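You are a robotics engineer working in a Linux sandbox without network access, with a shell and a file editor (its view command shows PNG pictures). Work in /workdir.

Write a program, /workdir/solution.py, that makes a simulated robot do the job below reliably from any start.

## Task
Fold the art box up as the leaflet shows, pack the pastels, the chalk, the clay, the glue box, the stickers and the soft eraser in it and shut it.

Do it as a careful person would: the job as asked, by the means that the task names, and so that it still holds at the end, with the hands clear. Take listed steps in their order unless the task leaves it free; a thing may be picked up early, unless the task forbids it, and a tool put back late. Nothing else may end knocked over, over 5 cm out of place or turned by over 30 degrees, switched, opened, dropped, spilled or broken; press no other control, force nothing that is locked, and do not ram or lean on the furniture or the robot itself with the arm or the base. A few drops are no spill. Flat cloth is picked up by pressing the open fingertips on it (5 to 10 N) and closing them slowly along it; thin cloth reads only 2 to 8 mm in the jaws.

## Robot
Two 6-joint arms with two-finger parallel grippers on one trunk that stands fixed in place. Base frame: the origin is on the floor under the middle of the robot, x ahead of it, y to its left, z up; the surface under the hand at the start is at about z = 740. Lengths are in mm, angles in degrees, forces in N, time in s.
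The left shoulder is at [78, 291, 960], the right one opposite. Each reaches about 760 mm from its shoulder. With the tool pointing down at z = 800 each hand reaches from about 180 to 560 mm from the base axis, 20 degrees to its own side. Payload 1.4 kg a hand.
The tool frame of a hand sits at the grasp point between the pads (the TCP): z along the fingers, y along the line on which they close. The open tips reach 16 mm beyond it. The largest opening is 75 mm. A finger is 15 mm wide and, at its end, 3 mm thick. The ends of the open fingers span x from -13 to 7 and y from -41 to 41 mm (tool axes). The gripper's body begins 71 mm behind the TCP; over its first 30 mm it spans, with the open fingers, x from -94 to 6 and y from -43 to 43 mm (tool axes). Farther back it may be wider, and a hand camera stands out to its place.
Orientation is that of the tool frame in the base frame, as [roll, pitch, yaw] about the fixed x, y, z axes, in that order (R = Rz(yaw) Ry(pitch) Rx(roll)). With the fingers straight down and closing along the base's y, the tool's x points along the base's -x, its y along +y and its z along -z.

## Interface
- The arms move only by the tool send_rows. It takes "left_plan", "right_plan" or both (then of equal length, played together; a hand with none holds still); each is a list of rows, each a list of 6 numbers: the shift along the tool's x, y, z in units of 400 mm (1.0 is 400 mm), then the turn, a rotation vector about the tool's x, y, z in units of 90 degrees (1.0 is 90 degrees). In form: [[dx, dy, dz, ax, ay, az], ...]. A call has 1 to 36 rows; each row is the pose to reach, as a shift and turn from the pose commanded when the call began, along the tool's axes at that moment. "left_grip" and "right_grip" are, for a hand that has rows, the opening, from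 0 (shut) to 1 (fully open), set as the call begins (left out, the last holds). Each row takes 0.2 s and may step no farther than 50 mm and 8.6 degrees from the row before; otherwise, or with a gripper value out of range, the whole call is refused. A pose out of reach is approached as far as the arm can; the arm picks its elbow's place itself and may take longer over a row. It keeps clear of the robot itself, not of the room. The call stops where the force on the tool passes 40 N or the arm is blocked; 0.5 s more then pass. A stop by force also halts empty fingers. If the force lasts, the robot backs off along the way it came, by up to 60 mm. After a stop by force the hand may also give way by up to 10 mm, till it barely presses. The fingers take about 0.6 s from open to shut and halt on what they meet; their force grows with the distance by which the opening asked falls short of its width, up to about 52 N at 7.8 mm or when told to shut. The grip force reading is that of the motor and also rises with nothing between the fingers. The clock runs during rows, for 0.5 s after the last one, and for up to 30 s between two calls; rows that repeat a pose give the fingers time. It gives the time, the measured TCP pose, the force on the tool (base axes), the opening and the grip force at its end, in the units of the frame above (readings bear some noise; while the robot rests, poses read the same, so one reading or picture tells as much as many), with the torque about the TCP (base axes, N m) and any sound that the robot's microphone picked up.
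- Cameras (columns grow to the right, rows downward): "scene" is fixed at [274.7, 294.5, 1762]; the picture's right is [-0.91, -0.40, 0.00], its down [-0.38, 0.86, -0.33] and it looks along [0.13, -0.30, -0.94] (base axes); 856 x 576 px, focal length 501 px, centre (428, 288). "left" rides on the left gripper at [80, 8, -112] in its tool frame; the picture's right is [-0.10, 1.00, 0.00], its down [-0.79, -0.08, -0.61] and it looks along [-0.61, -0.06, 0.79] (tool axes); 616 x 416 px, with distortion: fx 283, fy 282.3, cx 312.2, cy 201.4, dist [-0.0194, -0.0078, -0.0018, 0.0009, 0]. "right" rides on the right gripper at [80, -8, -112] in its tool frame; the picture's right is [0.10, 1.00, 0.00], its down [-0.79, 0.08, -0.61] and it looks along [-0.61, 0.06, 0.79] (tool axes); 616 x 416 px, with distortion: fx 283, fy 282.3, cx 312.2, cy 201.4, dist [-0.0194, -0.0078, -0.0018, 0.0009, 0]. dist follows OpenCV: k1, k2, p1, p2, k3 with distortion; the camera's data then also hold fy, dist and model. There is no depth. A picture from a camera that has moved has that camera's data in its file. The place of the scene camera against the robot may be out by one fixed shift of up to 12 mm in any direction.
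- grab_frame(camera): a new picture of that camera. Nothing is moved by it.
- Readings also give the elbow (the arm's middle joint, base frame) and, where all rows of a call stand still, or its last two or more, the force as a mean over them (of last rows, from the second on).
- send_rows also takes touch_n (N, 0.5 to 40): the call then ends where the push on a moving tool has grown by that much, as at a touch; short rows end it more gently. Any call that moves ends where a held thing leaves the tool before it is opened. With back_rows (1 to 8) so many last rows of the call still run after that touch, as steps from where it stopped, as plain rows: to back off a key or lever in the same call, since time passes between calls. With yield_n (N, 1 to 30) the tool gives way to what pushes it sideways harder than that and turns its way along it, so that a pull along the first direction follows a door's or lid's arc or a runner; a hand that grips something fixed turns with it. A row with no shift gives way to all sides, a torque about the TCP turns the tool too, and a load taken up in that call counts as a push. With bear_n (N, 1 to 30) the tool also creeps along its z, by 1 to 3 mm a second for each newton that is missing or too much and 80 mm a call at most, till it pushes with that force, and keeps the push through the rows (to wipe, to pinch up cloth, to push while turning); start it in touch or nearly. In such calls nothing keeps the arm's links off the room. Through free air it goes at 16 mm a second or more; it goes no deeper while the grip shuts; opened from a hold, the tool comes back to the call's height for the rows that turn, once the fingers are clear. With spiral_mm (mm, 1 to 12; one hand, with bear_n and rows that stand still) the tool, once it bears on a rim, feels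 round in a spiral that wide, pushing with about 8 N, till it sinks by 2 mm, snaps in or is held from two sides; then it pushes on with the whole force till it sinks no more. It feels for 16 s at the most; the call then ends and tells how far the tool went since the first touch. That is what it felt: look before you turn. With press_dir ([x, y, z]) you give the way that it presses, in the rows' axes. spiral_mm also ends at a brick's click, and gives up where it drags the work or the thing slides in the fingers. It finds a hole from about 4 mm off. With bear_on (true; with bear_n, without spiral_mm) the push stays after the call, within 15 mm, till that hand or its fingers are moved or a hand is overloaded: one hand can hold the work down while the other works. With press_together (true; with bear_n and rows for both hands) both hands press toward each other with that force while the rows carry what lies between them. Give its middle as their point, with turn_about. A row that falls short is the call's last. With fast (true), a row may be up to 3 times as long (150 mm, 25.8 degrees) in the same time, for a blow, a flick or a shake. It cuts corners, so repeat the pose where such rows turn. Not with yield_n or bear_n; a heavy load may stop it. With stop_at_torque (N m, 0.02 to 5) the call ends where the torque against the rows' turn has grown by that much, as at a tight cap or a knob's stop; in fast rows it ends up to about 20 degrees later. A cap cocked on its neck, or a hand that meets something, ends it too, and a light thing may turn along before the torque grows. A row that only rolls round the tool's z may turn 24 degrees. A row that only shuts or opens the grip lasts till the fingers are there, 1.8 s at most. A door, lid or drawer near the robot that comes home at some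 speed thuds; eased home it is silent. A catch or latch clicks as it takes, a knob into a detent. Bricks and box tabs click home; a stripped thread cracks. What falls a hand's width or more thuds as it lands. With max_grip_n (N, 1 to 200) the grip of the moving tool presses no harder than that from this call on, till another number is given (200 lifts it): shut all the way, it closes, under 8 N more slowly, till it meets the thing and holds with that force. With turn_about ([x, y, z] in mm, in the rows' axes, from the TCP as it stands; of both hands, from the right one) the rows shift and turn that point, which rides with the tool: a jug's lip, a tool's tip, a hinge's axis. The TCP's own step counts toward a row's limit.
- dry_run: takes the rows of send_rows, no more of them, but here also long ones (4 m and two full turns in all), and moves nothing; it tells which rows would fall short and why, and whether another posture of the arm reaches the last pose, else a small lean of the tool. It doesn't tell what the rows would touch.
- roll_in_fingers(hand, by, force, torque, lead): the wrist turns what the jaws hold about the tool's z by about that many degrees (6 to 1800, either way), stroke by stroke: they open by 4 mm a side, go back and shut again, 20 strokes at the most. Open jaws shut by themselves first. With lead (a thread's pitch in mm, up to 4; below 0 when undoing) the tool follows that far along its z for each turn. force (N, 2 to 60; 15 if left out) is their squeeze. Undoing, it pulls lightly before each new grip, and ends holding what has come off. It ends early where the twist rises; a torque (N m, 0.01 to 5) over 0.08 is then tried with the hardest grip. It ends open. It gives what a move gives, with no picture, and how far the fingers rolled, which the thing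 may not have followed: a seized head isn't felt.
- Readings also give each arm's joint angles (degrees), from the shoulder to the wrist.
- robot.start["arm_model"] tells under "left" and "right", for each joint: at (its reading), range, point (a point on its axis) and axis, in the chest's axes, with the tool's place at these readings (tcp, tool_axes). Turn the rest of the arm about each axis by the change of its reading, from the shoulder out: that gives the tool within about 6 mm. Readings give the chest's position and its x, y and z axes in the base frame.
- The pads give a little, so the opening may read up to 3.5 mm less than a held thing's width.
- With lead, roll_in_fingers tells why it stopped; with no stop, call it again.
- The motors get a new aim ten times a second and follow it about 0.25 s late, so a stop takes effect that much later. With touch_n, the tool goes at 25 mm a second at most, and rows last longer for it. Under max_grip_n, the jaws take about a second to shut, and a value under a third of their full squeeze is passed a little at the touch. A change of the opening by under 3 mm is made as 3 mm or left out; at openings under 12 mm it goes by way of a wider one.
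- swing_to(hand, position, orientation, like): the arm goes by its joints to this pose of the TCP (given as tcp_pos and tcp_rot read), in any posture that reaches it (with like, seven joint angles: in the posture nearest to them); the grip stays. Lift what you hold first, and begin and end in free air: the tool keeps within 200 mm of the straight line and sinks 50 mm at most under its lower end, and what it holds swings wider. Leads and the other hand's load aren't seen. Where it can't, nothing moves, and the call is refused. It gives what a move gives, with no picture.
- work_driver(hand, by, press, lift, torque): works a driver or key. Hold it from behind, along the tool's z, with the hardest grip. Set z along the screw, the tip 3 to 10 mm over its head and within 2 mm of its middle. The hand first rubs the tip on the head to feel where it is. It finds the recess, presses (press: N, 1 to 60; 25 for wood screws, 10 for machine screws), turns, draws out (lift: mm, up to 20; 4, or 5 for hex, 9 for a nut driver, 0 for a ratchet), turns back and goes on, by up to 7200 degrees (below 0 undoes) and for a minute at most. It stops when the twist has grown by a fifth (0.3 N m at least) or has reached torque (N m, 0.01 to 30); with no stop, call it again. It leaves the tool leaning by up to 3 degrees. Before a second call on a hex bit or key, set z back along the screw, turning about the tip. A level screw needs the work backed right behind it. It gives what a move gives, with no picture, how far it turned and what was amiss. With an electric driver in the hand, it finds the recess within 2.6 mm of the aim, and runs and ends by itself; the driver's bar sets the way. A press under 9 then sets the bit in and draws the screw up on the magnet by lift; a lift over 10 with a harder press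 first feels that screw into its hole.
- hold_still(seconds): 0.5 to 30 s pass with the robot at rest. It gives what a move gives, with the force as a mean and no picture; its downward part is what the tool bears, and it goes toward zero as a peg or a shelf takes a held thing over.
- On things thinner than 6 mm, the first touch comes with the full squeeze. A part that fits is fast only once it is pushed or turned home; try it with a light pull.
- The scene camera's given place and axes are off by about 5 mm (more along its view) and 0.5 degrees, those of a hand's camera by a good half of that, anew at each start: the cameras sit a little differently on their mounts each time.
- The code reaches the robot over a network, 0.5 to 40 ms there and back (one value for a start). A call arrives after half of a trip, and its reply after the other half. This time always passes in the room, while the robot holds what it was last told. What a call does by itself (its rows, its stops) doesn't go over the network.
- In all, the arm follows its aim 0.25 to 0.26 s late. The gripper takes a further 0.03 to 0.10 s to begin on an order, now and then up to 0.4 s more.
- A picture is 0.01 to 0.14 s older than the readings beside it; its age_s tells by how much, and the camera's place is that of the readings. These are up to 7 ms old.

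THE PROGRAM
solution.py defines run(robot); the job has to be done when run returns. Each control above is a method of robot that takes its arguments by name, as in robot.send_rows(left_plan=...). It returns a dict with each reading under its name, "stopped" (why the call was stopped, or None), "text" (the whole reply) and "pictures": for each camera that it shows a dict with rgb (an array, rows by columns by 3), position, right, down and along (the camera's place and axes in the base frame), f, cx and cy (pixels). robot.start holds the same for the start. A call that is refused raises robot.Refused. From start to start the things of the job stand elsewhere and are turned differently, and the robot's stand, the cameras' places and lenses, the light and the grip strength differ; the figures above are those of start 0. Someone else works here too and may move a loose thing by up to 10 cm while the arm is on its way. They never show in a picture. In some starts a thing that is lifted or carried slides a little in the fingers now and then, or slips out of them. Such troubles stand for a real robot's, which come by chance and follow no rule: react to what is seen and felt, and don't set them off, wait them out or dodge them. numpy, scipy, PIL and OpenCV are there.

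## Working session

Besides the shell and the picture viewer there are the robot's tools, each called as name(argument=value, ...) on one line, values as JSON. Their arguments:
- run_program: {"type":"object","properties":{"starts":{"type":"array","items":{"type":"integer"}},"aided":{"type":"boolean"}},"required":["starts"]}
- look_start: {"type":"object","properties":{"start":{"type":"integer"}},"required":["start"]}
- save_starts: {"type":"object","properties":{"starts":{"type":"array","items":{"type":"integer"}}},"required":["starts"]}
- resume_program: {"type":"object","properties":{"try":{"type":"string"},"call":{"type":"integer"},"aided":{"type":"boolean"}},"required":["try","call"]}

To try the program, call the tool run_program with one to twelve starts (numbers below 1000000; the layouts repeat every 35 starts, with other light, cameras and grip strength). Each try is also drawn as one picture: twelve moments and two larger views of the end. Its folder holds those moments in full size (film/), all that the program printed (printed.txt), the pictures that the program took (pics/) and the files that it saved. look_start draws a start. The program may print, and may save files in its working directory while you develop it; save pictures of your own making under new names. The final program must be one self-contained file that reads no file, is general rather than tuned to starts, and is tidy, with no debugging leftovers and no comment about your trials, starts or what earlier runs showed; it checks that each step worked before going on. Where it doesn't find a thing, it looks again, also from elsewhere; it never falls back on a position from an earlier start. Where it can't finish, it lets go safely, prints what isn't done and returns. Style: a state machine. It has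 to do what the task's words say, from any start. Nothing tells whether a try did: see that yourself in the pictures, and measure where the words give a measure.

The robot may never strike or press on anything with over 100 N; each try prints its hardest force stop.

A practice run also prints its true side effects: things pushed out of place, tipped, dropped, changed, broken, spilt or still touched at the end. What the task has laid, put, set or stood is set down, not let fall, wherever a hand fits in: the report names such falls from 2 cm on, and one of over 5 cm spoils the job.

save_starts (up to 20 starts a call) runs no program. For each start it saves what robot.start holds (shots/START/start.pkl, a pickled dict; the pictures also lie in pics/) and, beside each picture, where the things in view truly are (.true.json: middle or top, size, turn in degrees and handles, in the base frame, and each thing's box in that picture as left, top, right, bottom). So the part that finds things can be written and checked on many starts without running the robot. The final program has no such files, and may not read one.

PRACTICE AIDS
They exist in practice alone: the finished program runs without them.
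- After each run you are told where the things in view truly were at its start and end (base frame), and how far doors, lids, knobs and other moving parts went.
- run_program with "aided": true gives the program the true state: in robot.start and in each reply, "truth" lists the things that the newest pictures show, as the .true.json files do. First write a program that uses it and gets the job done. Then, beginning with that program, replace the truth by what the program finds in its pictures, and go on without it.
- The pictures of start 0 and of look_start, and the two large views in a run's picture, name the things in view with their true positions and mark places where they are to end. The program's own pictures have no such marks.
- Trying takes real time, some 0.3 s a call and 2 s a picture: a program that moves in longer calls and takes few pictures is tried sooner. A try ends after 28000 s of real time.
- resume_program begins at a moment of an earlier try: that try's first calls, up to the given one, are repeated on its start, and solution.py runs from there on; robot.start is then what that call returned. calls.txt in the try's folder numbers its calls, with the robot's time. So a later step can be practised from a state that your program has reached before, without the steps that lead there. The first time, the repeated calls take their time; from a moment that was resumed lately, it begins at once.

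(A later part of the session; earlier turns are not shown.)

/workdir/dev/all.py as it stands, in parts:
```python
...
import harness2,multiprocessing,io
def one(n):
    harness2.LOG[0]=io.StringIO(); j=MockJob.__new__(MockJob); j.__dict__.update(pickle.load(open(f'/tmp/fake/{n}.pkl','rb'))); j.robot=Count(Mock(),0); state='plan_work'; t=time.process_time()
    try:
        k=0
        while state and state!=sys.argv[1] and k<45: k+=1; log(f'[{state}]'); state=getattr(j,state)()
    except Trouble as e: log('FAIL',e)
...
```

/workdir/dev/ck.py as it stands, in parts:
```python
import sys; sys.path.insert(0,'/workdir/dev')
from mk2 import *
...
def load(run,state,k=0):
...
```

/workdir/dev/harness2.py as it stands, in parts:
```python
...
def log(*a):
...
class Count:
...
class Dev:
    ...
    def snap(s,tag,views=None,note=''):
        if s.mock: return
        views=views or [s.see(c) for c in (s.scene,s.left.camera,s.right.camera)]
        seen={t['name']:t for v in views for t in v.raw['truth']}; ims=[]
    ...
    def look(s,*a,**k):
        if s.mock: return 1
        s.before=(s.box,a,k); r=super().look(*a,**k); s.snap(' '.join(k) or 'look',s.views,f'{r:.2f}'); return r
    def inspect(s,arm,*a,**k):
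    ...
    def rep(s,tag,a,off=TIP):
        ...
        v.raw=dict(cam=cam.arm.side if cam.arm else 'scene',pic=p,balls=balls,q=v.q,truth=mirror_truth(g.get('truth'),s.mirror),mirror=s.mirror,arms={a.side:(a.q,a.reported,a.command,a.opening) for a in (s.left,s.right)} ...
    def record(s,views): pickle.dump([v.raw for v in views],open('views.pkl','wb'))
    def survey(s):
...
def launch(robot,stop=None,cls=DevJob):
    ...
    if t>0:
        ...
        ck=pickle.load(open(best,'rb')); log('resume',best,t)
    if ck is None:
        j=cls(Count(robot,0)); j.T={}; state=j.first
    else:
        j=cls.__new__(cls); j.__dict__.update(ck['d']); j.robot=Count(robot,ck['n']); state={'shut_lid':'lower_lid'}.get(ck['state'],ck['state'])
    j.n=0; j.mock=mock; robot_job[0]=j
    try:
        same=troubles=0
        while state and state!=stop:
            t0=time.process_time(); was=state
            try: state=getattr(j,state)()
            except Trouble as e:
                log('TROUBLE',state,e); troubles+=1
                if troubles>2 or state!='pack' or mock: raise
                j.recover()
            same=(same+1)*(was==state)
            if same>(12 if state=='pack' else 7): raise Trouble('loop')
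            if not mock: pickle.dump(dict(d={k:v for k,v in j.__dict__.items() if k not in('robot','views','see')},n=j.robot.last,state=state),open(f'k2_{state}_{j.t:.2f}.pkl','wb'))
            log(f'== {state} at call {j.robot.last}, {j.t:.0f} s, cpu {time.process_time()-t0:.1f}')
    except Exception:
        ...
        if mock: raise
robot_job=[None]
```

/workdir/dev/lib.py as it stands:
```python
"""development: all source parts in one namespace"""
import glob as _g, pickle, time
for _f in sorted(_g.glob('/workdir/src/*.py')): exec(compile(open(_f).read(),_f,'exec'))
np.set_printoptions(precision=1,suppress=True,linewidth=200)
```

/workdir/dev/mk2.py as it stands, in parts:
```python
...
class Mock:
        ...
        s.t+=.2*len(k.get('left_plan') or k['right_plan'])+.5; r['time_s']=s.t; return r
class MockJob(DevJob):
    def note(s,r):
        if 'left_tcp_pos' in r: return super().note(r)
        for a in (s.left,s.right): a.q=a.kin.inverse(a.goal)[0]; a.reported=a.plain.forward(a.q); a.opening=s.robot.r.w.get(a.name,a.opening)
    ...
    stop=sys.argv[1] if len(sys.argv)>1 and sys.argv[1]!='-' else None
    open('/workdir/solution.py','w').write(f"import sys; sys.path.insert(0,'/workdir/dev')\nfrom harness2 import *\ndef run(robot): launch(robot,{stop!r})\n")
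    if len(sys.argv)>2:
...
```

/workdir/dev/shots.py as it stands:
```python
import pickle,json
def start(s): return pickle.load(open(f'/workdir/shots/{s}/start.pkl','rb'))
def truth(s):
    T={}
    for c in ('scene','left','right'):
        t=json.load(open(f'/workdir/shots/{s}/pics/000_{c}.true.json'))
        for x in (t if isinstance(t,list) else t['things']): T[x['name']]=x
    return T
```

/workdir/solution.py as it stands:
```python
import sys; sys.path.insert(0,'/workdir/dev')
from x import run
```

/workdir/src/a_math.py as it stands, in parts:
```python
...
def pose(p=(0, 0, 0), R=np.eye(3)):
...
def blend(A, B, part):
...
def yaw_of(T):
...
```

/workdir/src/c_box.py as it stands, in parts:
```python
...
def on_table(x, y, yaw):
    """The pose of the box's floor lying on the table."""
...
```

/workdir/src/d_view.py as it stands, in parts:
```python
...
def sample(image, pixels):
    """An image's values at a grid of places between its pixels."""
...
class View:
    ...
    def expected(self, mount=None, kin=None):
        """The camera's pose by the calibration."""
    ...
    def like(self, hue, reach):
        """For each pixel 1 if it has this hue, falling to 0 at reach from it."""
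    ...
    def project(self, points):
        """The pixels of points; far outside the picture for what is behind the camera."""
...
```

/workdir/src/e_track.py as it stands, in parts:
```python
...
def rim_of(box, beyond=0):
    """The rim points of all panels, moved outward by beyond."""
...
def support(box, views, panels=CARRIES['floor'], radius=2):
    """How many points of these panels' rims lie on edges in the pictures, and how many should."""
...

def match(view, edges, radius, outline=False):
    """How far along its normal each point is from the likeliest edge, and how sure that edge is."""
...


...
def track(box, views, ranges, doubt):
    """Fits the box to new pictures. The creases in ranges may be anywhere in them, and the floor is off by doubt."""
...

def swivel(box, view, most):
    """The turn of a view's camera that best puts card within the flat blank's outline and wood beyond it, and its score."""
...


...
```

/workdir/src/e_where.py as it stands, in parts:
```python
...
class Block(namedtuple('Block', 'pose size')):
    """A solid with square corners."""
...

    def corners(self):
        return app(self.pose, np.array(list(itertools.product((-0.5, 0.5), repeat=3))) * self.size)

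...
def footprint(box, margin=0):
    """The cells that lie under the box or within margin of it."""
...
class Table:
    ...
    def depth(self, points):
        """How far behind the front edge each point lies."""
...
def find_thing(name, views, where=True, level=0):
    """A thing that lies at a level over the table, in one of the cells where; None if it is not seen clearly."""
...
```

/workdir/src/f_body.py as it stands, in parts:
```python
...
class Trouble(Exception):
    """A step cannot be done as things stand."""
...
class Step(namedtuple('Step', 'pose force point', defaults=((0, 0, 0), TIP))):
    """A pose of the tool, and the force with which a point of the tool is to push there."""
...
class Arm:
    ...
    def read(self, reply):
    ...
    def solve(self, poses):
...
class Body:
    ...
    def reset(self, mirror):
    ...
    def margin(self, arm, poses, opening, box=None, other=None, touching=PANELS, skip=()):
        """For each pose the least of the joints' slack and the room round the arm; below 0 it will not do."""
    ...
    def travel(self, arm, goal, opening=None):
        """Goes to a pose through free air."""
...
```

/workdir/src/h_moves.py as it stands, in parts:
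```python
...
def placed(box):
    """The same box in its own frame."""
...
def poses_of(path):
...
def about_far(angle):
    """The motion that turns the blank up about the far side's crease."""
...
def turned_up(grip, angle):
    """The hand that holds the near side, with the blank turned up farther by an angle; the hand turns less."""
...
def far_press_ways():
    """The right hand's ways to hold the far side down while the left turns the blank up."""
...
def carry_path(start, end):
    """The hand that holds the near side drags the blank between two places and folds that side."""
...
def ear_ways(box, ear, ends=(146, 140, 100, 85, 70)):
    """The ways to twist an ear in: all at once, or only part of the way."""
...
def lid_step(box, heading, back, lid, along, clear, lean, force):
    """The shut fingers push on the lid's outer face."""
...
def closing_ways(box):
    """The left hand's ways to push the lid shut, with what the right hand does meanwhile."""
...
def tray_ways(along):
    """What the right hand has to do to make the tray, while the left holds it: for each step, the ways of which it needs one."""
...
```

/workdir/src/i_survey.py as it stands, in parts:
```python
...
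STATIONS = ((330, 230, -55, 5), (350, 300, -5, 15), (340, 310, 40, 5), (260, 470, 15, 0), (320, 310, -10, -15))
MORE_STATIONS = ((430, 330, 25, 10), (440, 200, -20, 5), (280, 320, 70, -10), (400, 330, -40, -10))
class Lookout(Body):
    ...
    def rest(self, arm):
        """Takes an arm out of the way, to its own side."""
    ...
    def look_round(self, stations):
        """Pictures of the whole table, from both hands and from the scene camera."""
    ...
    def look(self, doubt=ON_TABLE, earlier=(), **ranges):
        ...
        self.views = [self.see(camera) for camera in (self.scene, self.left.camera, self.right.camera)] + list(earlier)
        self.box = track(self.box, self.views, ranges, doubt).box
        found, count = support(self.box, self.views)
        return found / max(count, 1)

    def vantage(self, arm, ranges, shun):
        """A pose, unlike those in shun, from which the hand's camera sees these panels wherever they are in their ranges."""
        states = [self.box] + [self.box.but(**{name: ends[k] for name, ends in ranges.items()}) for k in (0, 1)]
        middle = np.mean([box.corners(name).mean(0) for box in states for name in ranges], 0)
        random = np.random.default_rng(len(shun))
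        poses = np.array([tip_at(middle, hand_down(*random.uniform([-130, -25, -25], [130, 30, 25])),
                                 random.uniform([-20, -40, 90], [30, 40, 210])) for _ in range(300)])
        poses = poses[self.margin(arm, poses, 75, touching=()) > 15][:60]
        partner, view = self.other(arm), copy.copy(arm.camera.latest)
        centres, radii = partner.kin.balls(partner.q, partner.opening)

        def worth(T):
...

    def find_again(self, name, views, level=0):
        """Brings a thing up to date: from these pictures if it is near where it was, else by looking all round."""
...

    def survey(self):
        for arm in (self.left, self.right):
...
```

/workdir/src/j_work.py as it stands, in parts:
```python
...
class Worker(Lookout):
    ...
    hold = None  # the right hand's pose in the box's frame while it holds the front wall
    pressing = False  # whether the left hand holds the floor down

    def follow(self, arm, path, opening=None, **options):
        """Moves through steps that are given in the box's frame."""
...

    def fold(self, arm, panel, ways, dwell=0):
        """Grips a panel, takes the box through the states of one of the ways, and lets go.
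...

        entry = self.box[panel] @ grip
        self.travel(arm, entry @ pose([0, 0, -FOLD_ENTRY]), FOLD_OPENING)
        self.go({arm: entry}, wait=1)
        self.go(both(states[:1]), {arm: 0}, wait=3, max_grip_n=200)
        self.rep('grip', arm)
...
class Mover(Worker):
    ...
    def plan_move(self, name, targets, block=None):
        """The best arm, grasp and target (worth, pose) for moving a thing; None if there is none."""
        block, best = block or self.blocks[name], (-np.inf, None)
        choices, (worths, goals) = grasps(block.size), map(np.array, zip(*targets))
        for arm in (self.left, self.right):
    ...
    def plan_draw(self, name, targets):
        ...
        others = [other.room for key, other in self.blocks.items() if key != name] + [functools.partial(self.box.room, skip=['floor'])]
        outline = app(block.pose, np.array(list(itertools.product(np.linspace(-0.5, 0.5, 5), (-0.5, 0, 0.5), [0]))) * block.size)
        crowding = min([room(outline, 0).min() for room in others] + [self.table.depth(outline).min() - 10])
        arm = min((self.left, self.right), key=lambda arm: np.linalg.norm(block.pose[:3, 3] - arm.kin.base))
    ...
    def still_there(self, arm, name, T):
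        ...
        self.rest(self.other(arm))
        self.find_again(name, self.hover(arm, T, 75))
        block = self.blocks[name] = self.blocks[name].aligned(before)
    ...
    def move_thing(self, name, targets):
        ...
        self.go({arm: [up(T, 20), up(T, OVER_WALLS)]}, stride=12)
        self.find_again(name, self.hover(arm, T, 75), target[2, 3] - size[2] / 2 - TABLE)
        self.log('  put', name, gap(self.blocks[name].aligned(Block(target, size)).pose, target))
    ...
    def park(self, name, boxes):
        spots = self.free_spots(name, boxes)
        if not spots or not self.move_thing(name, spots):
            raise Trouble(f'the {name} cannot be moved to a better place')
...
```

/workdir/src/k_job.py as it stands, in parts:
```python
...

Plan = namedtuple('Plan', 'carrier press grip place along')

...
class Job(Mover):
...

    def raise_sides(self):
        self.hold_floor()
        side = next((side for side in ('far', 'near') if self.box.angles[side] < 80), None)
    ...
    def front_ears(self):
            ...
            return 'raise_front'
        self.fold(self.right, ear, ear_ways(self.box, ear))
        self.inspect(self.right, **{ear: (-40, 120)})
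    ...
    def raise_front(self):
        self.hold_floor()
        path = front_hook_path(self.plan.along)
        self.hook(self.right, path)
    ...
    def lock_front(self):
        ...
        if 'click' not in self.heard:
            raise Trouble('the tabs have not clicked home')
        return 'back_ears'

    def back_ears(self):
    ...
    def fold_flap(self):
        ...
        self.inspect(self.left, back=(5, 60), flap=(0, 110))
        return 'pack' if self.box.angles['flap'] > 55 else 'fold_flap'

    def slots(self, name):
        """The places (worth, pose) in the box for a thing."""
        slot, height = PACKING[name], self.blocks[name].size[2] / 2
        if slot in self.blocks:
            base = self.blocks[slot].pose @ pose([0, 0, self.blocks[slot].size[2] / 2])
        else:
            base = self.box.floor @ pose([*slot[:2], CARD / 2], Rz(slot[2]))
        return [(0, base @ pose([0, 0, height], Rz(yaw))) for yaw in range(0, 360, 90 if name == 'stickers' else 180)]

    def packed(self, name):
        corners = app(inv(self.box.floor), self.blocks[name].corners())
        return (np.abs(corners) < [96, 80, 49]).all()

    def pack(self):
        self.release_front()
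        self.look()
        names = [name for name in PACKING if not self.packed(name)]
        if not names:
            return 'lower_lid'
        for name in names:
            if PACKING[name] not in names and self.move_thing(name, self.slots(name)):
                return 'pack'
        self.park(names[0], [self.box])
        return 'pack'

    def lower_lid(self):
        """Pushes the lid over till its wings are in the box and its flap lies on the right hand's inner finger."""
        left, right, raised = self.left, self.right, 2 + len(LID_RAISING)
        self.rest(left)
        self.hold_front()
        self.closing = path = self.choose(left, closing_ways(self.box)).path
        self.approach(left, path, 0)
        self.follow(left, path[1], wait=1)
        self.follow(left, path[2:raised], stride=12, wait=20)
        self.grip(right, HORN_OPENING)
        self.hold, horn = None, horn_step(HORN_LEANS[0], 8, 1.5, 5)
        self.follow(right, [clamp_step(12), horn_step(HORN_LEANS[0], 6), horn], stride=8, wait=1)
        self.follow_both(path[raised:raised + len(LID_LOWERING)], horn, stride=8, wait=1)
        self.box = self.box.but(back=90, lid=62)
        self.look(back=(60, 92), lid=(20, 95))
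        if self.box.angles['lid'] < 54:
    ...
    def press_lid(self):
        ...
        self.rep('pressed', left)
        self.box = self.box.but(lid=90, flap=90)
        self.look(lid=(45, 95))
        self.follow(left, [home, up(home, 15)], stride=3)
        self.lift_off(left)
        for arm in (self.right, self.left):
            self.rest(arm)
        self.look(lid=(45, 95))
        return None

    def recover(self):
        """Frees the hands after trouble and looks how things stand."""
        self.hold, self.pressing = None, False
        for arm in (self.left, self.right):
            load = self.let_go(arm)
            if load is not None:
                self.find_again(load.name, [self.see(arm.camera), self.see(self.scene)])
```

```bash
cd /workdir; cat > /tmp/ed.py <<'E'
import re,os
os.chdir('/workdir')
def sub(f,a,b,c=1):
    s=open(f).read(); assert s.count(a)>=1,(f,a); open(f,'w').write(s.replace(a,b) if c==0 else s.replace(a,b,c))
def between(f,a,b,new):
    s=open(f).read(); i=s.index(a); k=s.index(b,i) if b else len(s); open(f,'w').write(s[:i]+new+s[k:])
A,B,C,D,ET,EW,F,H,I,W,K=['src/'+n+'.py' for n in 'a_math b_arm c_box d_view e_track e_where f_body h_moves i_survey j_work k_job'.split()]
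E
cp /tmp/ed.py dev/ed.py; cd dev; python3 - <<'E'
from ed import *
between(K,"Plan = namedtuple","    def raise_sides",'''WORK_PLACE, PACKING_PLACE = on_table(408, -50, -20), on_table(380, -20, 10)  # where both arms reach best

# what each thing is to lie on, or where it is to lie in the box (x, y, yaw)
PACKING = {'pastels': (-35, 30, 0), 'chalk': 'pastels', 'clay': (-35, -35, 0), 'glue box': (49, 0, 90),
           'stickers': 'glue box', 'soft eraser': 'clay'}

SIDES = dict(near=(0, 110), far=(0, 110))
FRONT_EARS = dict(far_front_ear=(-60, 120), near_front_ear=(-60, 120))
BACK_EARS = dict(near_back_ear=(-60, 120), far_back_ear=(-60, 120))
FRONT = dict(front=(0, 95), top=(0, 90), inner=(0, 100))
LID = dict(back=(0, 92), lid=(0, 95), flap=(-10, 110), near_wing=(0, 110), far_wing=(0, 110))

# For each state: how often it may be entered, the state to go on with after trouble in it, the creases that
# have to be measured again then, and what is left undone if the job ends in it.
State = namedtuple('State', 'patience fallback creases undone')
UNFOLDED, UNSHUT = 'the box is not folded up, nothing is packed and it is not shut', 'the box is not shut'
STATES = {
    'survey': State(4, 'survey', {}, UNFOLDED),
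    'plan_work': State(5, 'plan_work', {}, UNFOLDED),
    'drag_blank': State(14, 'plan_work', {}, UNFOLDED),
    'hook_side': State(5, 'drag_blank', SIDES, UNFOLDED),
    'carry_blank': State(5, 'drag_blank', SIDES, UNFOLDED),
    'raise_sides': State(10, 'raise_sides', SIDES, UNFOLDED),
    'front_ears': State(16, 'front_ears', FRONT_EARS, UNFOLDED),
    'raise_front': State(6, 'front_ears', {'front': (0, 80), **FRONT_EARS}, UNFOLDED),
    'roll_front': State(4, 'roll_front', FRONT, UNFOLDED),
    'lock_front': State(4, 'roll_front', FRONT, UNFOLDED),
    'back_ears': State(10, 'back_ears', BACK_EARS, UNFOLDED),
    'raise_lid': State(4, 'raise_lid', LID, UNFOLDED),
    'fold_wings': State(20, 'fold_wings', LID, UNFOLDED),
    'fold_flap': State(8, 'fold_flap', LID, UNFOLDED),
    'set_box': State(6, 'set_box', LID, UNSHUT),
    'pack': State(24, 'pack', {}, UNSHUT),
    'lower_lid': State(4, 'fold_wings', LID, UNSHUT),
    'tuck_flap': State(4, 'check_lid', LID, UNSHUT),
    'press_lid': State(4, 'check_lid', LID, UNSHUT),
    'check_lid': State(8, 'fold_wings', LID, UNSHUT),
    'recover': State(20, None, {}, None),
}


class Job(Mover):
    """The job as a state machine: each state is a method that gives the name of the next."""

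    def __init__(self, robot):
        super().__init__(robot)
        self.visits, self.working = Counter(), 'survey'

    def step(self, state):
        """Runs a state and gives the next one, or None at the end."""
        self.visits[state] += 1
        self.working = self.working if state == 'recover' else state
        if self.visits[state] > STATES[state].patience:
            return self.give_up()
        try:
            return getattr(self, state)()
        except (Trouble, self.robot.Refused) as trouble:
            print(f'{state}: {trouble}')
            return 'recover'

    def free_hands(self):
        self.hold, self.pressing = None, False
        loads = [self.let_go(arm) for arm in (self.right, self.left)]
        for arm in (self.right, self.left, self.right):
            with contextlib.suppress(NoWay):
                self.rest(arm)
        return [load.name for load in loads if load]

    def recover(self):
        """Frees the hands after trouble and looks how things stand."""
        state, dropped = STATES[self.working], self.free_hands()
        if self.working == 'survey':
            self.reset(1)
            return 'survey'
        self.look(2.5 * ON_TABLE, **state.creases)
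        if state.creases:
            self.inspect(self.left if self.locked else self.right, **state.creases)
        for name in dropped:
            self.find_again(name, [self.see(camera) for camera in (self.scene, self.left.camera, self.right.camera)])
        return state.fallback

    def give_up(self):
        with contextlib.suppress(Trouble, self.robot.Refused):
            self.free_hands()
        print(f'Not done: {STATES[self.working].undone}.')
        if STATES[self.working].undone == UNSHUT and self.unpacked():
            print(f'Not packed: {", ".join(self.unpacked())}.')

    def in_the_way(self, floors):
        """The things that the box would meet in these places."""
        rim = np.vstack([rim_of(self.box.but(floor))[::3] for floor in floors])
        return [name for name in THINGS if name in self.blocks and self.blocks[name].room(rim, 0).min() < 14]

    def work_places(self, along):
        """The places for making the tray, with the front wall hooked there: (worth, place, things in the way, along)."""
        table, choices = self.table, tray_ways(along)
        places = np.array([on_table(*p) for p in itertools.product(range(385, 476, 15), range(-178, 63, 16), range(-40, -9, 5))])
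        slack = self.left.solve(places[:, None] @ np.array(carry_path(np.eye(4), np.eye(4))))[1].min(1)
        for ways in choices:
            places, slack = places[slack > 2], slack[slack > 2]
            slack = np.minimum(slack, np.max([self.right.solve(places[:, None] @ poses_of(way.path))[1].min(1) for way in ways], 0))
        hand = self.right.kin.hand(HOOK_OPENING)
        swept = np.vstack([np.c_[app(T, hand[:, :3]), hand[:, 3]] for ways in choices[:4] for T in poses_of(ways[0].path)])
        low, rim = swept[swept[:, 2] - swept[:, 3] < 30], rim_of(placed(self.box))[::3]
        things = {name: block for name, block in self.blocks.items() if name in THINGS}
        for place, worth in zip(places[slack > 2], np.minimum(slack[slack > 2], 7)):
            dragged = np.vstack([app(blend(self.box.floor, place, part), rim) for part in (0.25, 0.5, 0.75, 1)])
            room = min(table.room(dragged[-len(rim):], -10).min(),
                       table.depth(app(place, [(-10, -87, 0), (-10, 87, 0), (along - 20, -215, 0)])).min())
            overhang = max(-table.depth(app(place, [(-101, -87, 0), (-101, 87, 0)])).min(), 0)
            rooms = {name: min(block.room(dragged, 0).min(), block.room(app(place, low[:, :3]), low[:, 3]).min() + 8)
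                     for name, block in things.items()}
            crowded = [name for name in rooms if rooms[name] < 22]
            if room > 12:
                room = min([room, 36] + [rooms[name] for name in rooms if name not in crowded])
                worth += room / 6 - overhang / 10 - along / 30 - gap(place, WORK_PLACE) @ [0.04, 0.2] - 4 * len(crowded)
                yield worth, place, crowded, along

    def plan_work(self):
        """Chooses where the tray is to be made, and clears that place."""
        places = sorted((option for along in FRONT_HOOKS for option in self.work_places(along)), key=lambda option: -option[0])
        for worth, self.place, crowded, self.along in places[:120]:
            cleared = copy.copy(self)
            cleared.box = self.box.but(self.place)
            cleared.blocks = {name: block for name, block in self.blocks.items() if name not in crowded}
            if cleared.can_hook() and all(cleared.best_way(self.right, ways) for ways in tray_ways(self.along)[::-1]):
                self.log('work', round(worth, 1), self.place[:2, 3], round(yaw_of(self.place)), crowded, self.along)
                self.clear_away(crowded)
                return 'drag_blank'
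        raise Trouble('there is no room to fold the box')

    def clear_away(self, names, floors=()):
        """Puts things aside, out of the box's way through these places and to its work place."""
        floors = [*floors, *(blend(self.box.floor, self.place, part) for part in np.linspace(0, 1, 5)), self.place @ pose([0, -70, 0])]
        for name in names:
            self.park(name, [self.box.but(floor) for floor in floors])

    def can_hook(self):
        return (self.margin(self.left, carry_path(self.box.floor, self.place), 20, skip=[*PANELS, 'partner']).min() > 4
                and self.best_way(self.right, far_press_ways()) is not None)

    def drag_blank(self):
        """Draws the flat blank to its work place."""
        for arm in (self.left, self.right):
            self.rest(arm)
        self.look(2.5 * ON_TABLE)
        if (gap(self.box.floor, self.place) < [30, 7]).all() and self.can_hook():
            return 'hook_side'
        floors, poses = self.plan_drag(self.place)
        self.log('drag', len(floors), len(poses), floors[-1][:2, 3].round(), round(yaw_of(floors[-1])))
        if self.in_the_way(floors[1:]):
            self.clear_away(self.in_the_way(floors[1:]), floors)
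        else:
            self.drag_box(floors, poses, min(7 + self.visits['drag_blank'], 12))
        return 'drag_blank'

    def hook_side(self):
        """The right hand holds the far side down; the left takes the near side and turns the blank up, which creases both."""
        left, right = self.left, self.right
        self.hold_down(right, self.choose(right, far_press_ways()).path, 0)
        if self.box.angles['near'] < 38:
            self.hook(left, SIDE_HOOK)
            self.go({left: left.pose @ CENTRING}, {left: 0}, stride=5, wait=4, max_grip_n=200)
        else:
            self.take(left, self.box['near'] @ SIDE_GRIP)
            self.follow(left, [Box(about_far(turn), {'near': angle})['near'] @ SIDE_GRIP for turn, angle in ((10, 48), (23, 26))], stride=10)
        self.rep('side', left)
        if left.opening < 1:
            raise Trouble('the near side is not in the jaws')
        grip = inv(self.box.floor) @ left.pose
        self.follow(left, [turned_up(grip, turn) for turn in (7, 14, 21, 27)], wait=1)
        self.follow(left, [turned_up(grip, turn) for turn in (21, 14, 9)])
        self.lift_off(right, 30)
        flat = self.box.but(far=22, near=25)
        self.box = flat.but(flat.floor @ about_far(30))
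        self.rest(right)
        self.box = flat
        return 'carry_blank'

    def carry_blank(self):
        """Sets the blank down in its place and folds the near side over."""
        left, path = self.left, carry_path(self.box.floor, self.place @ pose([-9, 0, 0]))
        self.go({left: path[0]})
        self.go({left: path[1:6]}, turn=5, wait=1)
        self.go({left: path[6:9]}, wait=1)
        self.go({left: path[9:-1]}, wait=1)
        self.grip(left, 30, 4)
        self.box = self.box.but(self.place, near=60, far=18)
        self.go({left: path[-1]})
        self.approach(left, FLOOR_PRESS, 60)
        self.inspect(self.right, 2.5 * ON_TABLE, near=(30, 90), far=(0, 40))
        return 'raise_sides' if self.box.angles['far'] > 8 and self.box.angles['near'] > 40 else 'drag_blank'

''')
sub(K,'self.hold_floor()','self.hold_floor(self.place)',0)
sub(K,'self.plan.along','self.along')
sub(K,'ear_ways(self.box, ear))','ear_ways(self.box, ear), dwell=30)')
sub(K,"""            raise Trouble('the tabs have not clicked home')
""","""            raise Trouble('the tabs have not clicked home')
        self.locked = True
""")
sub(K,"return 'pack' if self.box.angles['flap'] > 55 else 'fold_flap'\n","""return 'set_box' if self.box.angles['flap'] > 55 else 'fold_flap'

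    def set_box(self):
        \"\"\"Slides the box to where both hands reach into it and it can be shut.\"\"\"
        if self.unpacked():
            self.hold_front()
            self.choose(self.left, closing_ways(self.box), PACKING_PLACE)
        return 'pack'
""")
between(K,"    def slots(","    def lower_lid",'''    def slots(self, name):
        """The places (worth, pose) in the box for a thing: its own, or if that is taken any that is free."""
        block, slot, floor = self.blocks[name], PACKING[name], self.box.floor @ pose([0, 0, CARD / 2])
        others = {key: other for key, other in self.blocks.items() if key != name and key in THINGS}
        tops = {key: other.pose @ pose([0, 0, other.size[2] / 2]) for key, other in others.items() if self.packed(key)}
        own = [tops[slot]] if slot in tops else [] if slot in THINGS else [floor @ pose([*slot[:2], 0], Rz(slot[2]))]
        spare = [floor @ pose([x, y, 0], Rz(yaw)) for x, y, yaw in itertools.product(range(-70, 71, 10), range(-50, 61, 10), (0, 90))]
        for bases in (own, [*tops.values(), *spare]):
            laid = [Block(base @ pose([0, 0, block.size[2] / 2]), block.size) for base in bases]
            free = [spot.pose for spot in laid if self.inside(spot)
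                    and all(other.room(spot.outline(), 0).min() > 3 for other in others.values())]
            if free:
                break
        return [(0, T @ pose(R=Rz(yaw))) for T in free[::len(free) // 30 + 1] for yaw in range(0, 360, 90 if name == 'stickers' else 180)]

    def inside(self, block):
        """Whether a thing lies in the box, under its rim and clear of where the wings and the flap go."""
        corners = app(inv(self.box.floor), block.corners())
        return ((corners > [-94, -74, -5]) & (corners < [94, 87, 49])).all()

    def packed(self, name):
        return name in self.blocks and self.inside(self.blocks[name])

    def unpacked(self):
        return [name for name in PACKING if not self.packed(name)]

    def pack(self):
        """Packs one thing: if there is one, one that can be picked up as it lies."""
        self.release_front()
        self.look()
        if not self.unpacked():
            return 'lower_lid'
        for name in [name for name in self.unpacked() if name in self.blocks] or self.unpacked():
            if name not in self.blocks:
                self.find_again(name, [self.see(self.scene)])
        names = [name for name in self.unpacked() if name in self.blocks]
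        options = [(name, self.slots(name)) for name in names if PACKING[name] not in names]
        for name, slots in sorted(options, key=lambda option: not self.plan_move(*option)):
            if self.move_thing(name, slots):
                return 'pack'
        self.park(names[self.visits['pack'] % len(names)], [self.box])
        return 'pack'

''')
between(K,"        self.box = self.box.but(lid=90, flap=90)",None,'''        self.box = self.box.but(lid=90, flap=90)
        self.follow(left, [home, up(home, 15)], stride=3)
        self.lift_off(left)
        return 'check_lid'

    def check_lid(self):
        """Looks whether the lid stays shut with the hands clear, and presses it again if it stands ajar."""
        self.inspect(self.right, back=(60, 92), lid=(20, 100))
        for arm in (self.right, self.left):
            self.rest(arm)
        ajar = 180 - self.box.angles['back'] - self.box.angles['lid']
        if ajar < 4:
            print('The box is folded up, packed and shut.')
            return None
        if ajar > 17:
            raise Trouble('the lid has come open')
        T = up(lid_step(self.box, 0, 90, 90, 130, 2, 20, 0).pose, -1)
        self.hold_down(self.left, [Step(up(T, 75)), Step(up(T, 45)), Step(T), Step(T, 12 * DOWN)], 0)
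        self.follow(self.left, Step(T, 12 * DOWN), wait=25)
        self.follow(self.left, [T, up(T, 15), up(T, 60)], stride=3)
        return 'check_lid'


def run(robot):
    job, state = Job(robot), 'survey'
    while state:
        state = job.step(state)
''')
sub(W,'''    pressing = False  # whether the left hand holds the floor down
''','''    pressing = False  # whether the left hand holds the floor down
    locked = False  # whether the front wall is locked
''')
sub(W,'''        entry = self.box[panel] @ grip
        self.travel(arm, entry @ pose([0, 0, -FOLD_ENTRY]), FOLD_OPENING)
        self.go({arm: entry}, wait=1)
''','''        self.slip_over(arm, self.box[panel] @ grip)
''')
sub(W,'''    def fold(self''','''    def slip_over(self, arm, grip):
        self.travel(arm, grip @ pose([0, 0, -FOLD_ENTRY]), FOLD_OPENING)
        self.go({arm: grip}, wait=1)

    def fold(self''')
sub(K,'''            self.take(left, self.box['near'] @ SIDE_GRIP)
''','''            self.slip_over(left, self.box['near'] @ SIDE_GRIP)
            self.grip(left, 0, max_grip_n=200)
''')
sub(W,"        outline = app(block.pose, np.array(list(itertools.product(np.linspace(-0.5, 0.5, 5), (-0.5, 0, 0.5), [0]))) * block.size)\n","        outline = block.outline()\n")
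sub(EW,'''    def corners(self):''','''    def outline(self):
        """Points all over its middle plane."""
        return app(self.pose, np.array(list(itertools.product(np.linspace(-0.5, 0.5, 7), np.linspace(-0.5, 0.5, 4), [0]))) * self.size)

    def corners(self):''')
sub(W,'''        block, best = block or self.blocks[name], (-np.inf, None)
''','''        if not targets:
            return None
        block, best = block or self.blocks[name], (-np.inf, None)
''')
sub(W,'''        spots = self.free_spots(name, boxes)
        if not spots or not self.move_thing(name, spots):''','''        if not self.move_thing(name, self.free_spots(name, boxes)):''')
sub(W,"self.find_again(name, self.hover(arm, T, 75), target[2, 3] - size[2] / 2 - TABLE)","self.find_again(name, self.hover(arm, T, 75))")
between(I,"    def find_again(","    def survey",'''    def find_again(self, name, views):
        """Brings a thing up to date: from these pictures if it is near where it was, else by looking all round."""
        block, before = None, self.blocks.get(name)
        if before is not None:
            near, level = np.linalg.norm(GRID - before.pose[:2, 3], axis=-1) < 150, before.pose[2, 3] - before.size[2] / 2 - TABLE
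            block = find_thing(name, views, near, level) or (find_thing(name, views, near) if level > 5 else None)
        for stations in (STATIONS, MORE_STATIONS):
            if block is None:
                views = views + self.look_round(stations)
                block = find_thing(name, views) or find_thing(name, views, footprint(self.box), 22)
        if block is None:
            raise Trouble(f'the {name} is not to be seen')
        self.blocks[name] = block

''')
between(I,"        self.box = track(self.box","    def vantage",'''        box = track(self.box, self.views, ranges, doubt).box
        if borne_out(box, self.views) < 0.55 and doubt is not IN_HAND:
            self.log('  lost', borne_out(box, self.views))
            poses = [view.pose for view in self.views]
            for view in self.views:
                view.pose = view.expected()
            other = track(locate(self.box, self.views), self.views, ranges, 2.5 * ON_TABLE).box
            if borne_out(other, self.views) > borne_out(box, self.views) + 0.1:
                box, poses = other, []
            for view, view.pose in zip(self.views, poses):
                pass
        self.box = box
        return borne_out(box, self.views)

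''')
sub(ET,'''def match(view''','''def borne_out(box, views):
    """The share of the box's edges that the pictures show."""
    found, count = support(box, views)
    return found / max(count, 1)


def match(view''')
sub(ET,'''def swivel(''','''def locate(box, views):
    """The box, moved on the table to where its panels best cover what looks like card."""
    points = app(inv(box.floor), rim_of(box, -8))[::6]
    floors = np.array([box.floor @ pose([x, y, 0], R) for R in map(Rz, range(-42, 43, 6))
                       for x, y in itertools.product(range(-132, 133, 12), repeat=2)])
    points = points @ np.swapaxes(floors[:, :3, :3], 1, 2) + floors[:, None, :3, 3]
    scores = sum(sample((view.card - 2 * view.like((0, 0), 0.15) - 0.5) * view.free, view.project(points)).sum(1) for view in views)
    return box.but(floors[scores.argmax()])


def swivel(''')
E
sed -n 52,75p ../src/i_survey.py
```

```text
    def look(self, doubt=ON_TABLE, earlier=(), **ranges):
        """Brings the box up to date from all three cameras, and gives the share of its edges that were seen."""
        if doubt is not IN_HAND:
            self.box = self.box.but(on_table(*self.box.floor[:2, 3], yaw_of(self.box.floor)))
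        self.views = [self.see(camera) for camera in (self.scene, self.left.camera, self.right.camera)] + list(earlier)
        box = track(self.box, self.views, ranges, doubt).box
        if borne_out(box, self.views) < 0.55 and doubt is not IN_HAND:
            self.log('  lost', borne_out(box, self.views))
            poses = [view.pose for view in self.views]
            for view in self.views:
                view.pose = view.expected()
            other = track(locate(self.box, self.views), self.views, ranges, 2.5 * ON_TABLE).box
            if borne_out(other, self.views) > borne_out(box, self.views) + 0.1:
                box, poses = other, []
            for view, view.pose in zip(self.views, poses):
                pass
        self.box = box
        return borne_out(box, self.views)

    def vantage(self, arm, ranges, shun):
        """A pose, unlike those in shun, from which the hand's camera sees these panels wherever they are in their ranges."""
        states = [self.box] + [self.box.but(**{name: ends[k] for name, ends in ranges.items()}) for k in (0, 1)]
        middle = np.mean([box.corners(name).mean(0) for box in states for name in ranges], 0)
```

```bash
cd /workdir/dev; python3 - <<'E'
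from ed import *
between(I,"        box = track(self.box","    def vantage",'''        box = track(self.box, self.views, ranges, doubt).box
        share = borne_out(box, self.views)
        if share < 0.55 and doubt is not IN_HAND:
            self.log('  lost', round(share, 2))
            for view in self.views:
                view.pose = view.expected()
            other = track(locate(self.box, self.views), self.views, ranges, 2.5 * ON_TABLE).box
            box = other if borne_out(other, self.views) > share + 0.1 else box
        self.box = box

''')
sub(I,"Brings the box up to date from all three cameras, and gives the share of its edges that were seen.","Brings the box up to date from all three cameras; if its edges are not where they were, it is sought anew.")
sub(I,"""        block, before = None, self.blocks.get(name)
""","""        block, before = None, self.blocks.get(name)
""")
sub(I,"""        if block is None:
            raise Trouble(f'the {name} is not to be seen')""","""        if block is None:
            self.blocks.pop(name, None)
            raise Trouble(f'the {name} is not to be seen')""")
between(K,"        for name in [name for name in self.unpacked() if name in self.blocks] or","        options = [(name",'''        for name in THINGS.keys() - self.blocks.keys():
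            with contextlib.suppress(Trouble):
                self.find_again(name, [])
        names = [name for name in self.unpacked() if name in self.blocks]
        if not names:
            return self.give_up() if self.unpacked() else 'lower_lid'
''')
sub(K,"""        if not self.unpacked():
            return 'lower_lid'
""","")
h='dev/harness2.py'
sub(h,"s.before=(s.box,a,k); r=super().look(*a,**k); s.snap(' '.join(k) or 'look',s.views,f'{r:.2f}'); return r","s.before=(s.box,a,k); super().look(*a,**k); s.snap(' '.join(k) or 'look',s.views,f'{borne_out(s.box,s.views):.2f}')")
sub(h,"if s.mock: return 1\n","if s.mock: return\n")
sub(h,"    def record(s,views)","""    def recover(s):
        if s.mock: raise RuntimeError('recover')
        return super().recover()
    def record(s,views)""")
between(h,"    if ck is None:","robot_job=[None]",'''    if ck is None:
        j=cls(Count(robot,0)); state=getattr(j,'first','survey')
    else:
        j=cls.__new__(cls); j.__dict__.update(visits=Counter(),working='survey'); j.__dict__.update(ck['d']); j.robot=Count(robot,ck['n']); state=ck['state']
    j.n=0; j.mock=mock; robot_job[0]=j
    import lib; lib.print=lambda *a:log('PRINT',*a)
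    try:
        while state and state!=stop:
            t0=time.process_time()
            state=j.step(state) if state in STATES else getattr(j,state)()
            if not mock: pickle.dump(dict(d={k:v for k,v in j.__dict__.items() if k not in('robot','views','see')},n=j.robot.last,state=state),open(f'k2_{state}_{j.t:.2f}.pkl','wb'))
            log(f'== {state} at call {j.robot.last}, {j.t:.0f} s, cpu {time.process_time()-t0:.1f}')
            if j.visits['recover']>MAXREC: break
    except Exception:
        log(''.join(traceback.format_exc().splitlines(True)[3:]))
        if mock: raise
MAXREC=5
''')
a='dev/all.py'
sub(a,"j.robot=Count(Mock(),0);","j.robot=Count(Mock(),0); j.visits=Counter(); j.working='survey';")
sub(a,"k<45: k+=1; log(f'[{state}]');","k<55: k+=1; j.visits[state]+=1; log(f'[{state}]');")
sub(a,"def one(n):","import lib; lib.print=lambda *a:None\ndef one(n):")
sub('dev/mk2.py',"class MockJob(DevJob):\n","class MockJob(DevJob):\n    def check_lid(s): return None\n")
E
cat > build.py <<'E'
"""writes the self-contained program: build.py [path]"""
import glob,re,sys,ast
s=''.join(open(f).read() for f in sorted(glob.glob('/workdir/src/*.py')))
s=''.join(l for l in s.splitlines(True) if not re.match(r'\s*\[?self\.(log|rep|record)\(',l))
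ast.parse(s); assert 'self.log' not in s and 'self.rep(' not in s
open(sys.argv[1] if len(sys.argv)>1 else '/workdir/solution.py','w').write(s); print(s.count('\n'),'lines')
E
python3 build.py /tmp/sol.py; python3 -m pyflakes /tmp/sol.py 2>&1 | head; timeout 570 python3 all.py hook_side 2>&1 | cut -c1-330
```

```text
2338 lines
python3.13: No module named pyflakes
0 (2s) [plan_work] work 0.5 [415. -34.] -20 ['pastels', 'chalk'] 30 CLOSE left -2 [-166.1  436.9    3.1] CLOSE left -2 [-325.7  459.5    1.6] [drag_blank] drag 9 2 [415. -34.] -20
1 (2s) [plan_work] work 12.7 [400. -50.] -20 [] 0 [drag_blank] drag 9 2 [400. -50.] -20
2 (2s) [plan_work] work 7.7 [415. -82.] -20 ['chalk'] 0 CLOSE left -2 [194.4 549.4   1.6] [drag_blank] drag 9 2 [415. -82.] -20
3 (2s) [plan_work] work 7.1 [385. -50.] -15 ['chalk'] 0 CLOSE left -2 [294.9 410.3   1.6] [drag_blank] drag 9 2 [385. -50.] -15
4 (1s) [plan_work] FAIL there is no room to fold the box
5 (2s) [plan_work] work 8.7 [400. -50.] -20 ['soft eraser'] 0 CLOSE left -25 [-131.9 -219.4    5.5] CLOSE left -32 [-131.9 -219.4   45.5] CLOSE left -2 [-25.3 430.8   5.5] [drag_blank] drag 9 2 [400. -50.] -20
6 (3s) [plan_work] work 8.5 [385. -66.] -25 [] 30 [drag_blank] drag 9 2 [385. -66.] -25
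7 (5s) [plan_work] work -6.9 [ 400. -130.] -15 ['clay'] 0 draw clay [643. -70.] [586. -51.] draw clay [586. -51.] [528. -36.] draw clay [528. -36.] [476. -65.] FAIL the clay cannot be moved to a better place
8 (2s) [plan_work] work 9.1 [385. -50.] -10 [] 0 [drag_blank] drag 9 2 [385. -50.] -10
9 (2s) [plan_work] work 5.8 [415. -66.] -20 ['clay'] 30 CLOSE left -2 [-175.4  455.1    1.6] [drag_blank] drag 9 2 [415. -66.] -20
10 (2s) [plan_work] work 5.2 [ 385. -146.] -15 [] 0 [drag_blank] drag 9 2 [ 385. -146.] -15
11 (2s) [plan_work] work 9.7 [415. -66.] -20 [] 30 [drag_blank] drag 9 2 [415. -66.] -20
12 (2s) [plan_work] work 8.7 [400. -50.] -20 ['chalk'] 0 CLOSE left -2 [231.6 386.6   1.6] [drag_blank] drag 9 2 [400. -50.] -20
13 (2s) [plan_work] work 3.0 [ 400. -114.] -10 [] 0 [drag_blank] drag 9 2 [ 400. -114.] -10
14 (2s) [plan_work] work 9.9 [385. -50.] -15 [] 0 [drag_blank] drag 9 2 [385. -50.] -15
15 (2s) [plan_work] work 5.5 [385. -82.] -20 ['clay'] 0 CLOSE left -2 [  5.8 440.3   3.1] [drag_blank] drag 9 2 [385. -82.] -20
16 (2s) [plan_work] work 4.0 [ 385. -114.] -20 ['soft eraser'] 0 CLOSE right -2 [-252.  -238.1    1.6] [drag_blank] drag 9 2 [ 385. -114.] -20
17 (2s) [plan_work] work 9.0 [400. -66.] -15 [] 0 [drag_blank] drag 9 2 [400. -66.] -15
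18 (2s) [plan_work] work 10.9 [385.  -2.] -20 [] 0 [drag_blank] drag 9 2 [385.  -2.] -20
19 (2s) [plan_work] work 3.0 [415. -98.] -15 ['clay'] 0 CLOSE left -2 [-130.8  508.6    1.6] [drag_blank] drag 9 2 [415. -98.] -15
20 (2s) [plan_work] work 8.1 [ 385. -130.] -20 [] 0 [drag_blank] drag 9 2 [ 385. -130.] -20
21 (2s) [plan_work] work 6.7 [400. -50.] -20 ['clay'] 0 CLOSE left -2 [-58.8 488.2   1.6] [drag_blank] drag 9 2 [400. -50.] -20
22 (2s) [plan_work] work 6.6 [385. -82.] -20 ['clay'] 0 CLOSE left -2 [323.8 413.2   3.1] [drag_blank] drag 9 2 [385. -82.] -20
23 (2s) [plan_work] work 8.3 [415. -66.] -20 ['soft eraser'] 0 CLOSE right -2 [-117.2 -284.1    3.2] [drag_blank] drag 9 2 [415. -66.] -20
24 (2s) [plan_work] work -6.3 [415. -50.] -20 ['pastels', 'chalk'] 60 CLOSE left -2 [-127.7  558.7    1.6] CLOSE left -2 [-233.6  656.6    1.6] [drag_blank] drag 9 2 [415. -50.] -20
25 (2s) [plan_work] work 6.8 [385. -98.] -20 ['stickers'] 0 CLOSE right -2 [-148.2 -329.8    1.6] [drag_blank] drag 9 2 [385. -98.] -20
26 (2s) [plan_work] work 10.0 [385. -82.] -15 [] 0 [drag_blank] drag 9 2 [385. -82.] -15
27 (2s) [plan_work] work 9.9 [400. -82.] -25 [] 0 [drag_blank] drag 9 2 [400. -82.] -25
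28 (3s) [plan_work] work 2.5 [415. -98.] -15 ['soft eraser'] 0 draw soft eraser [ 474. -297.] [ 380. -263.] CLOSE left -23 [-240.6  -79.9   46.4] CLOSE left -2 [131.7 540.6   6.4] [drag_blank] drag 9 2 [415. -98.] -15
29 (2s) [plan_work] work 7.2 [415. -82.] -20 [] 0 [drag_blank] drag 9 2 [415. -82.] -20
30 (2s) [plan_work] work 8.7 [415. -50.] -20 ['pastels'] 0 CLOSE right -2 [-150.  -387.     1.6] [drag_blank] drag 9 2 [415. -50.] -20
31 (2s) [plan_work] work 4.7 [415. -34.] -20 ['pastels'] 30 CLOSE left -2 [-300.4  507.7    1.6] [drag_blank] drag 9 2 [415. -34.] -20
32 (2s) [plan_work] work 6.4 [400. -50.] -20 ['stickers'] 0 CLOSE right -2 [ -73.7 -383.3    3.1] [drag_blank] drag 9 2 [400. -50.] -20
33 (2s) [plan_work] work -6.6 [400. -98.] -10 ['clay'] 30 draw clay [621. 105.] [625. 130.] CLOSE left -2 [121.6 458.3   9.1] [drag_blank] drag 9 2 [400. -98.] -10
34 (2s) [plan_work] work -2.7 [415. -34.] -20 ['glue box'] 60 CLOSE left -2 [119.9 432.7  11.2] [drag_blank] drag 9 2 [415. -34.] -20
```

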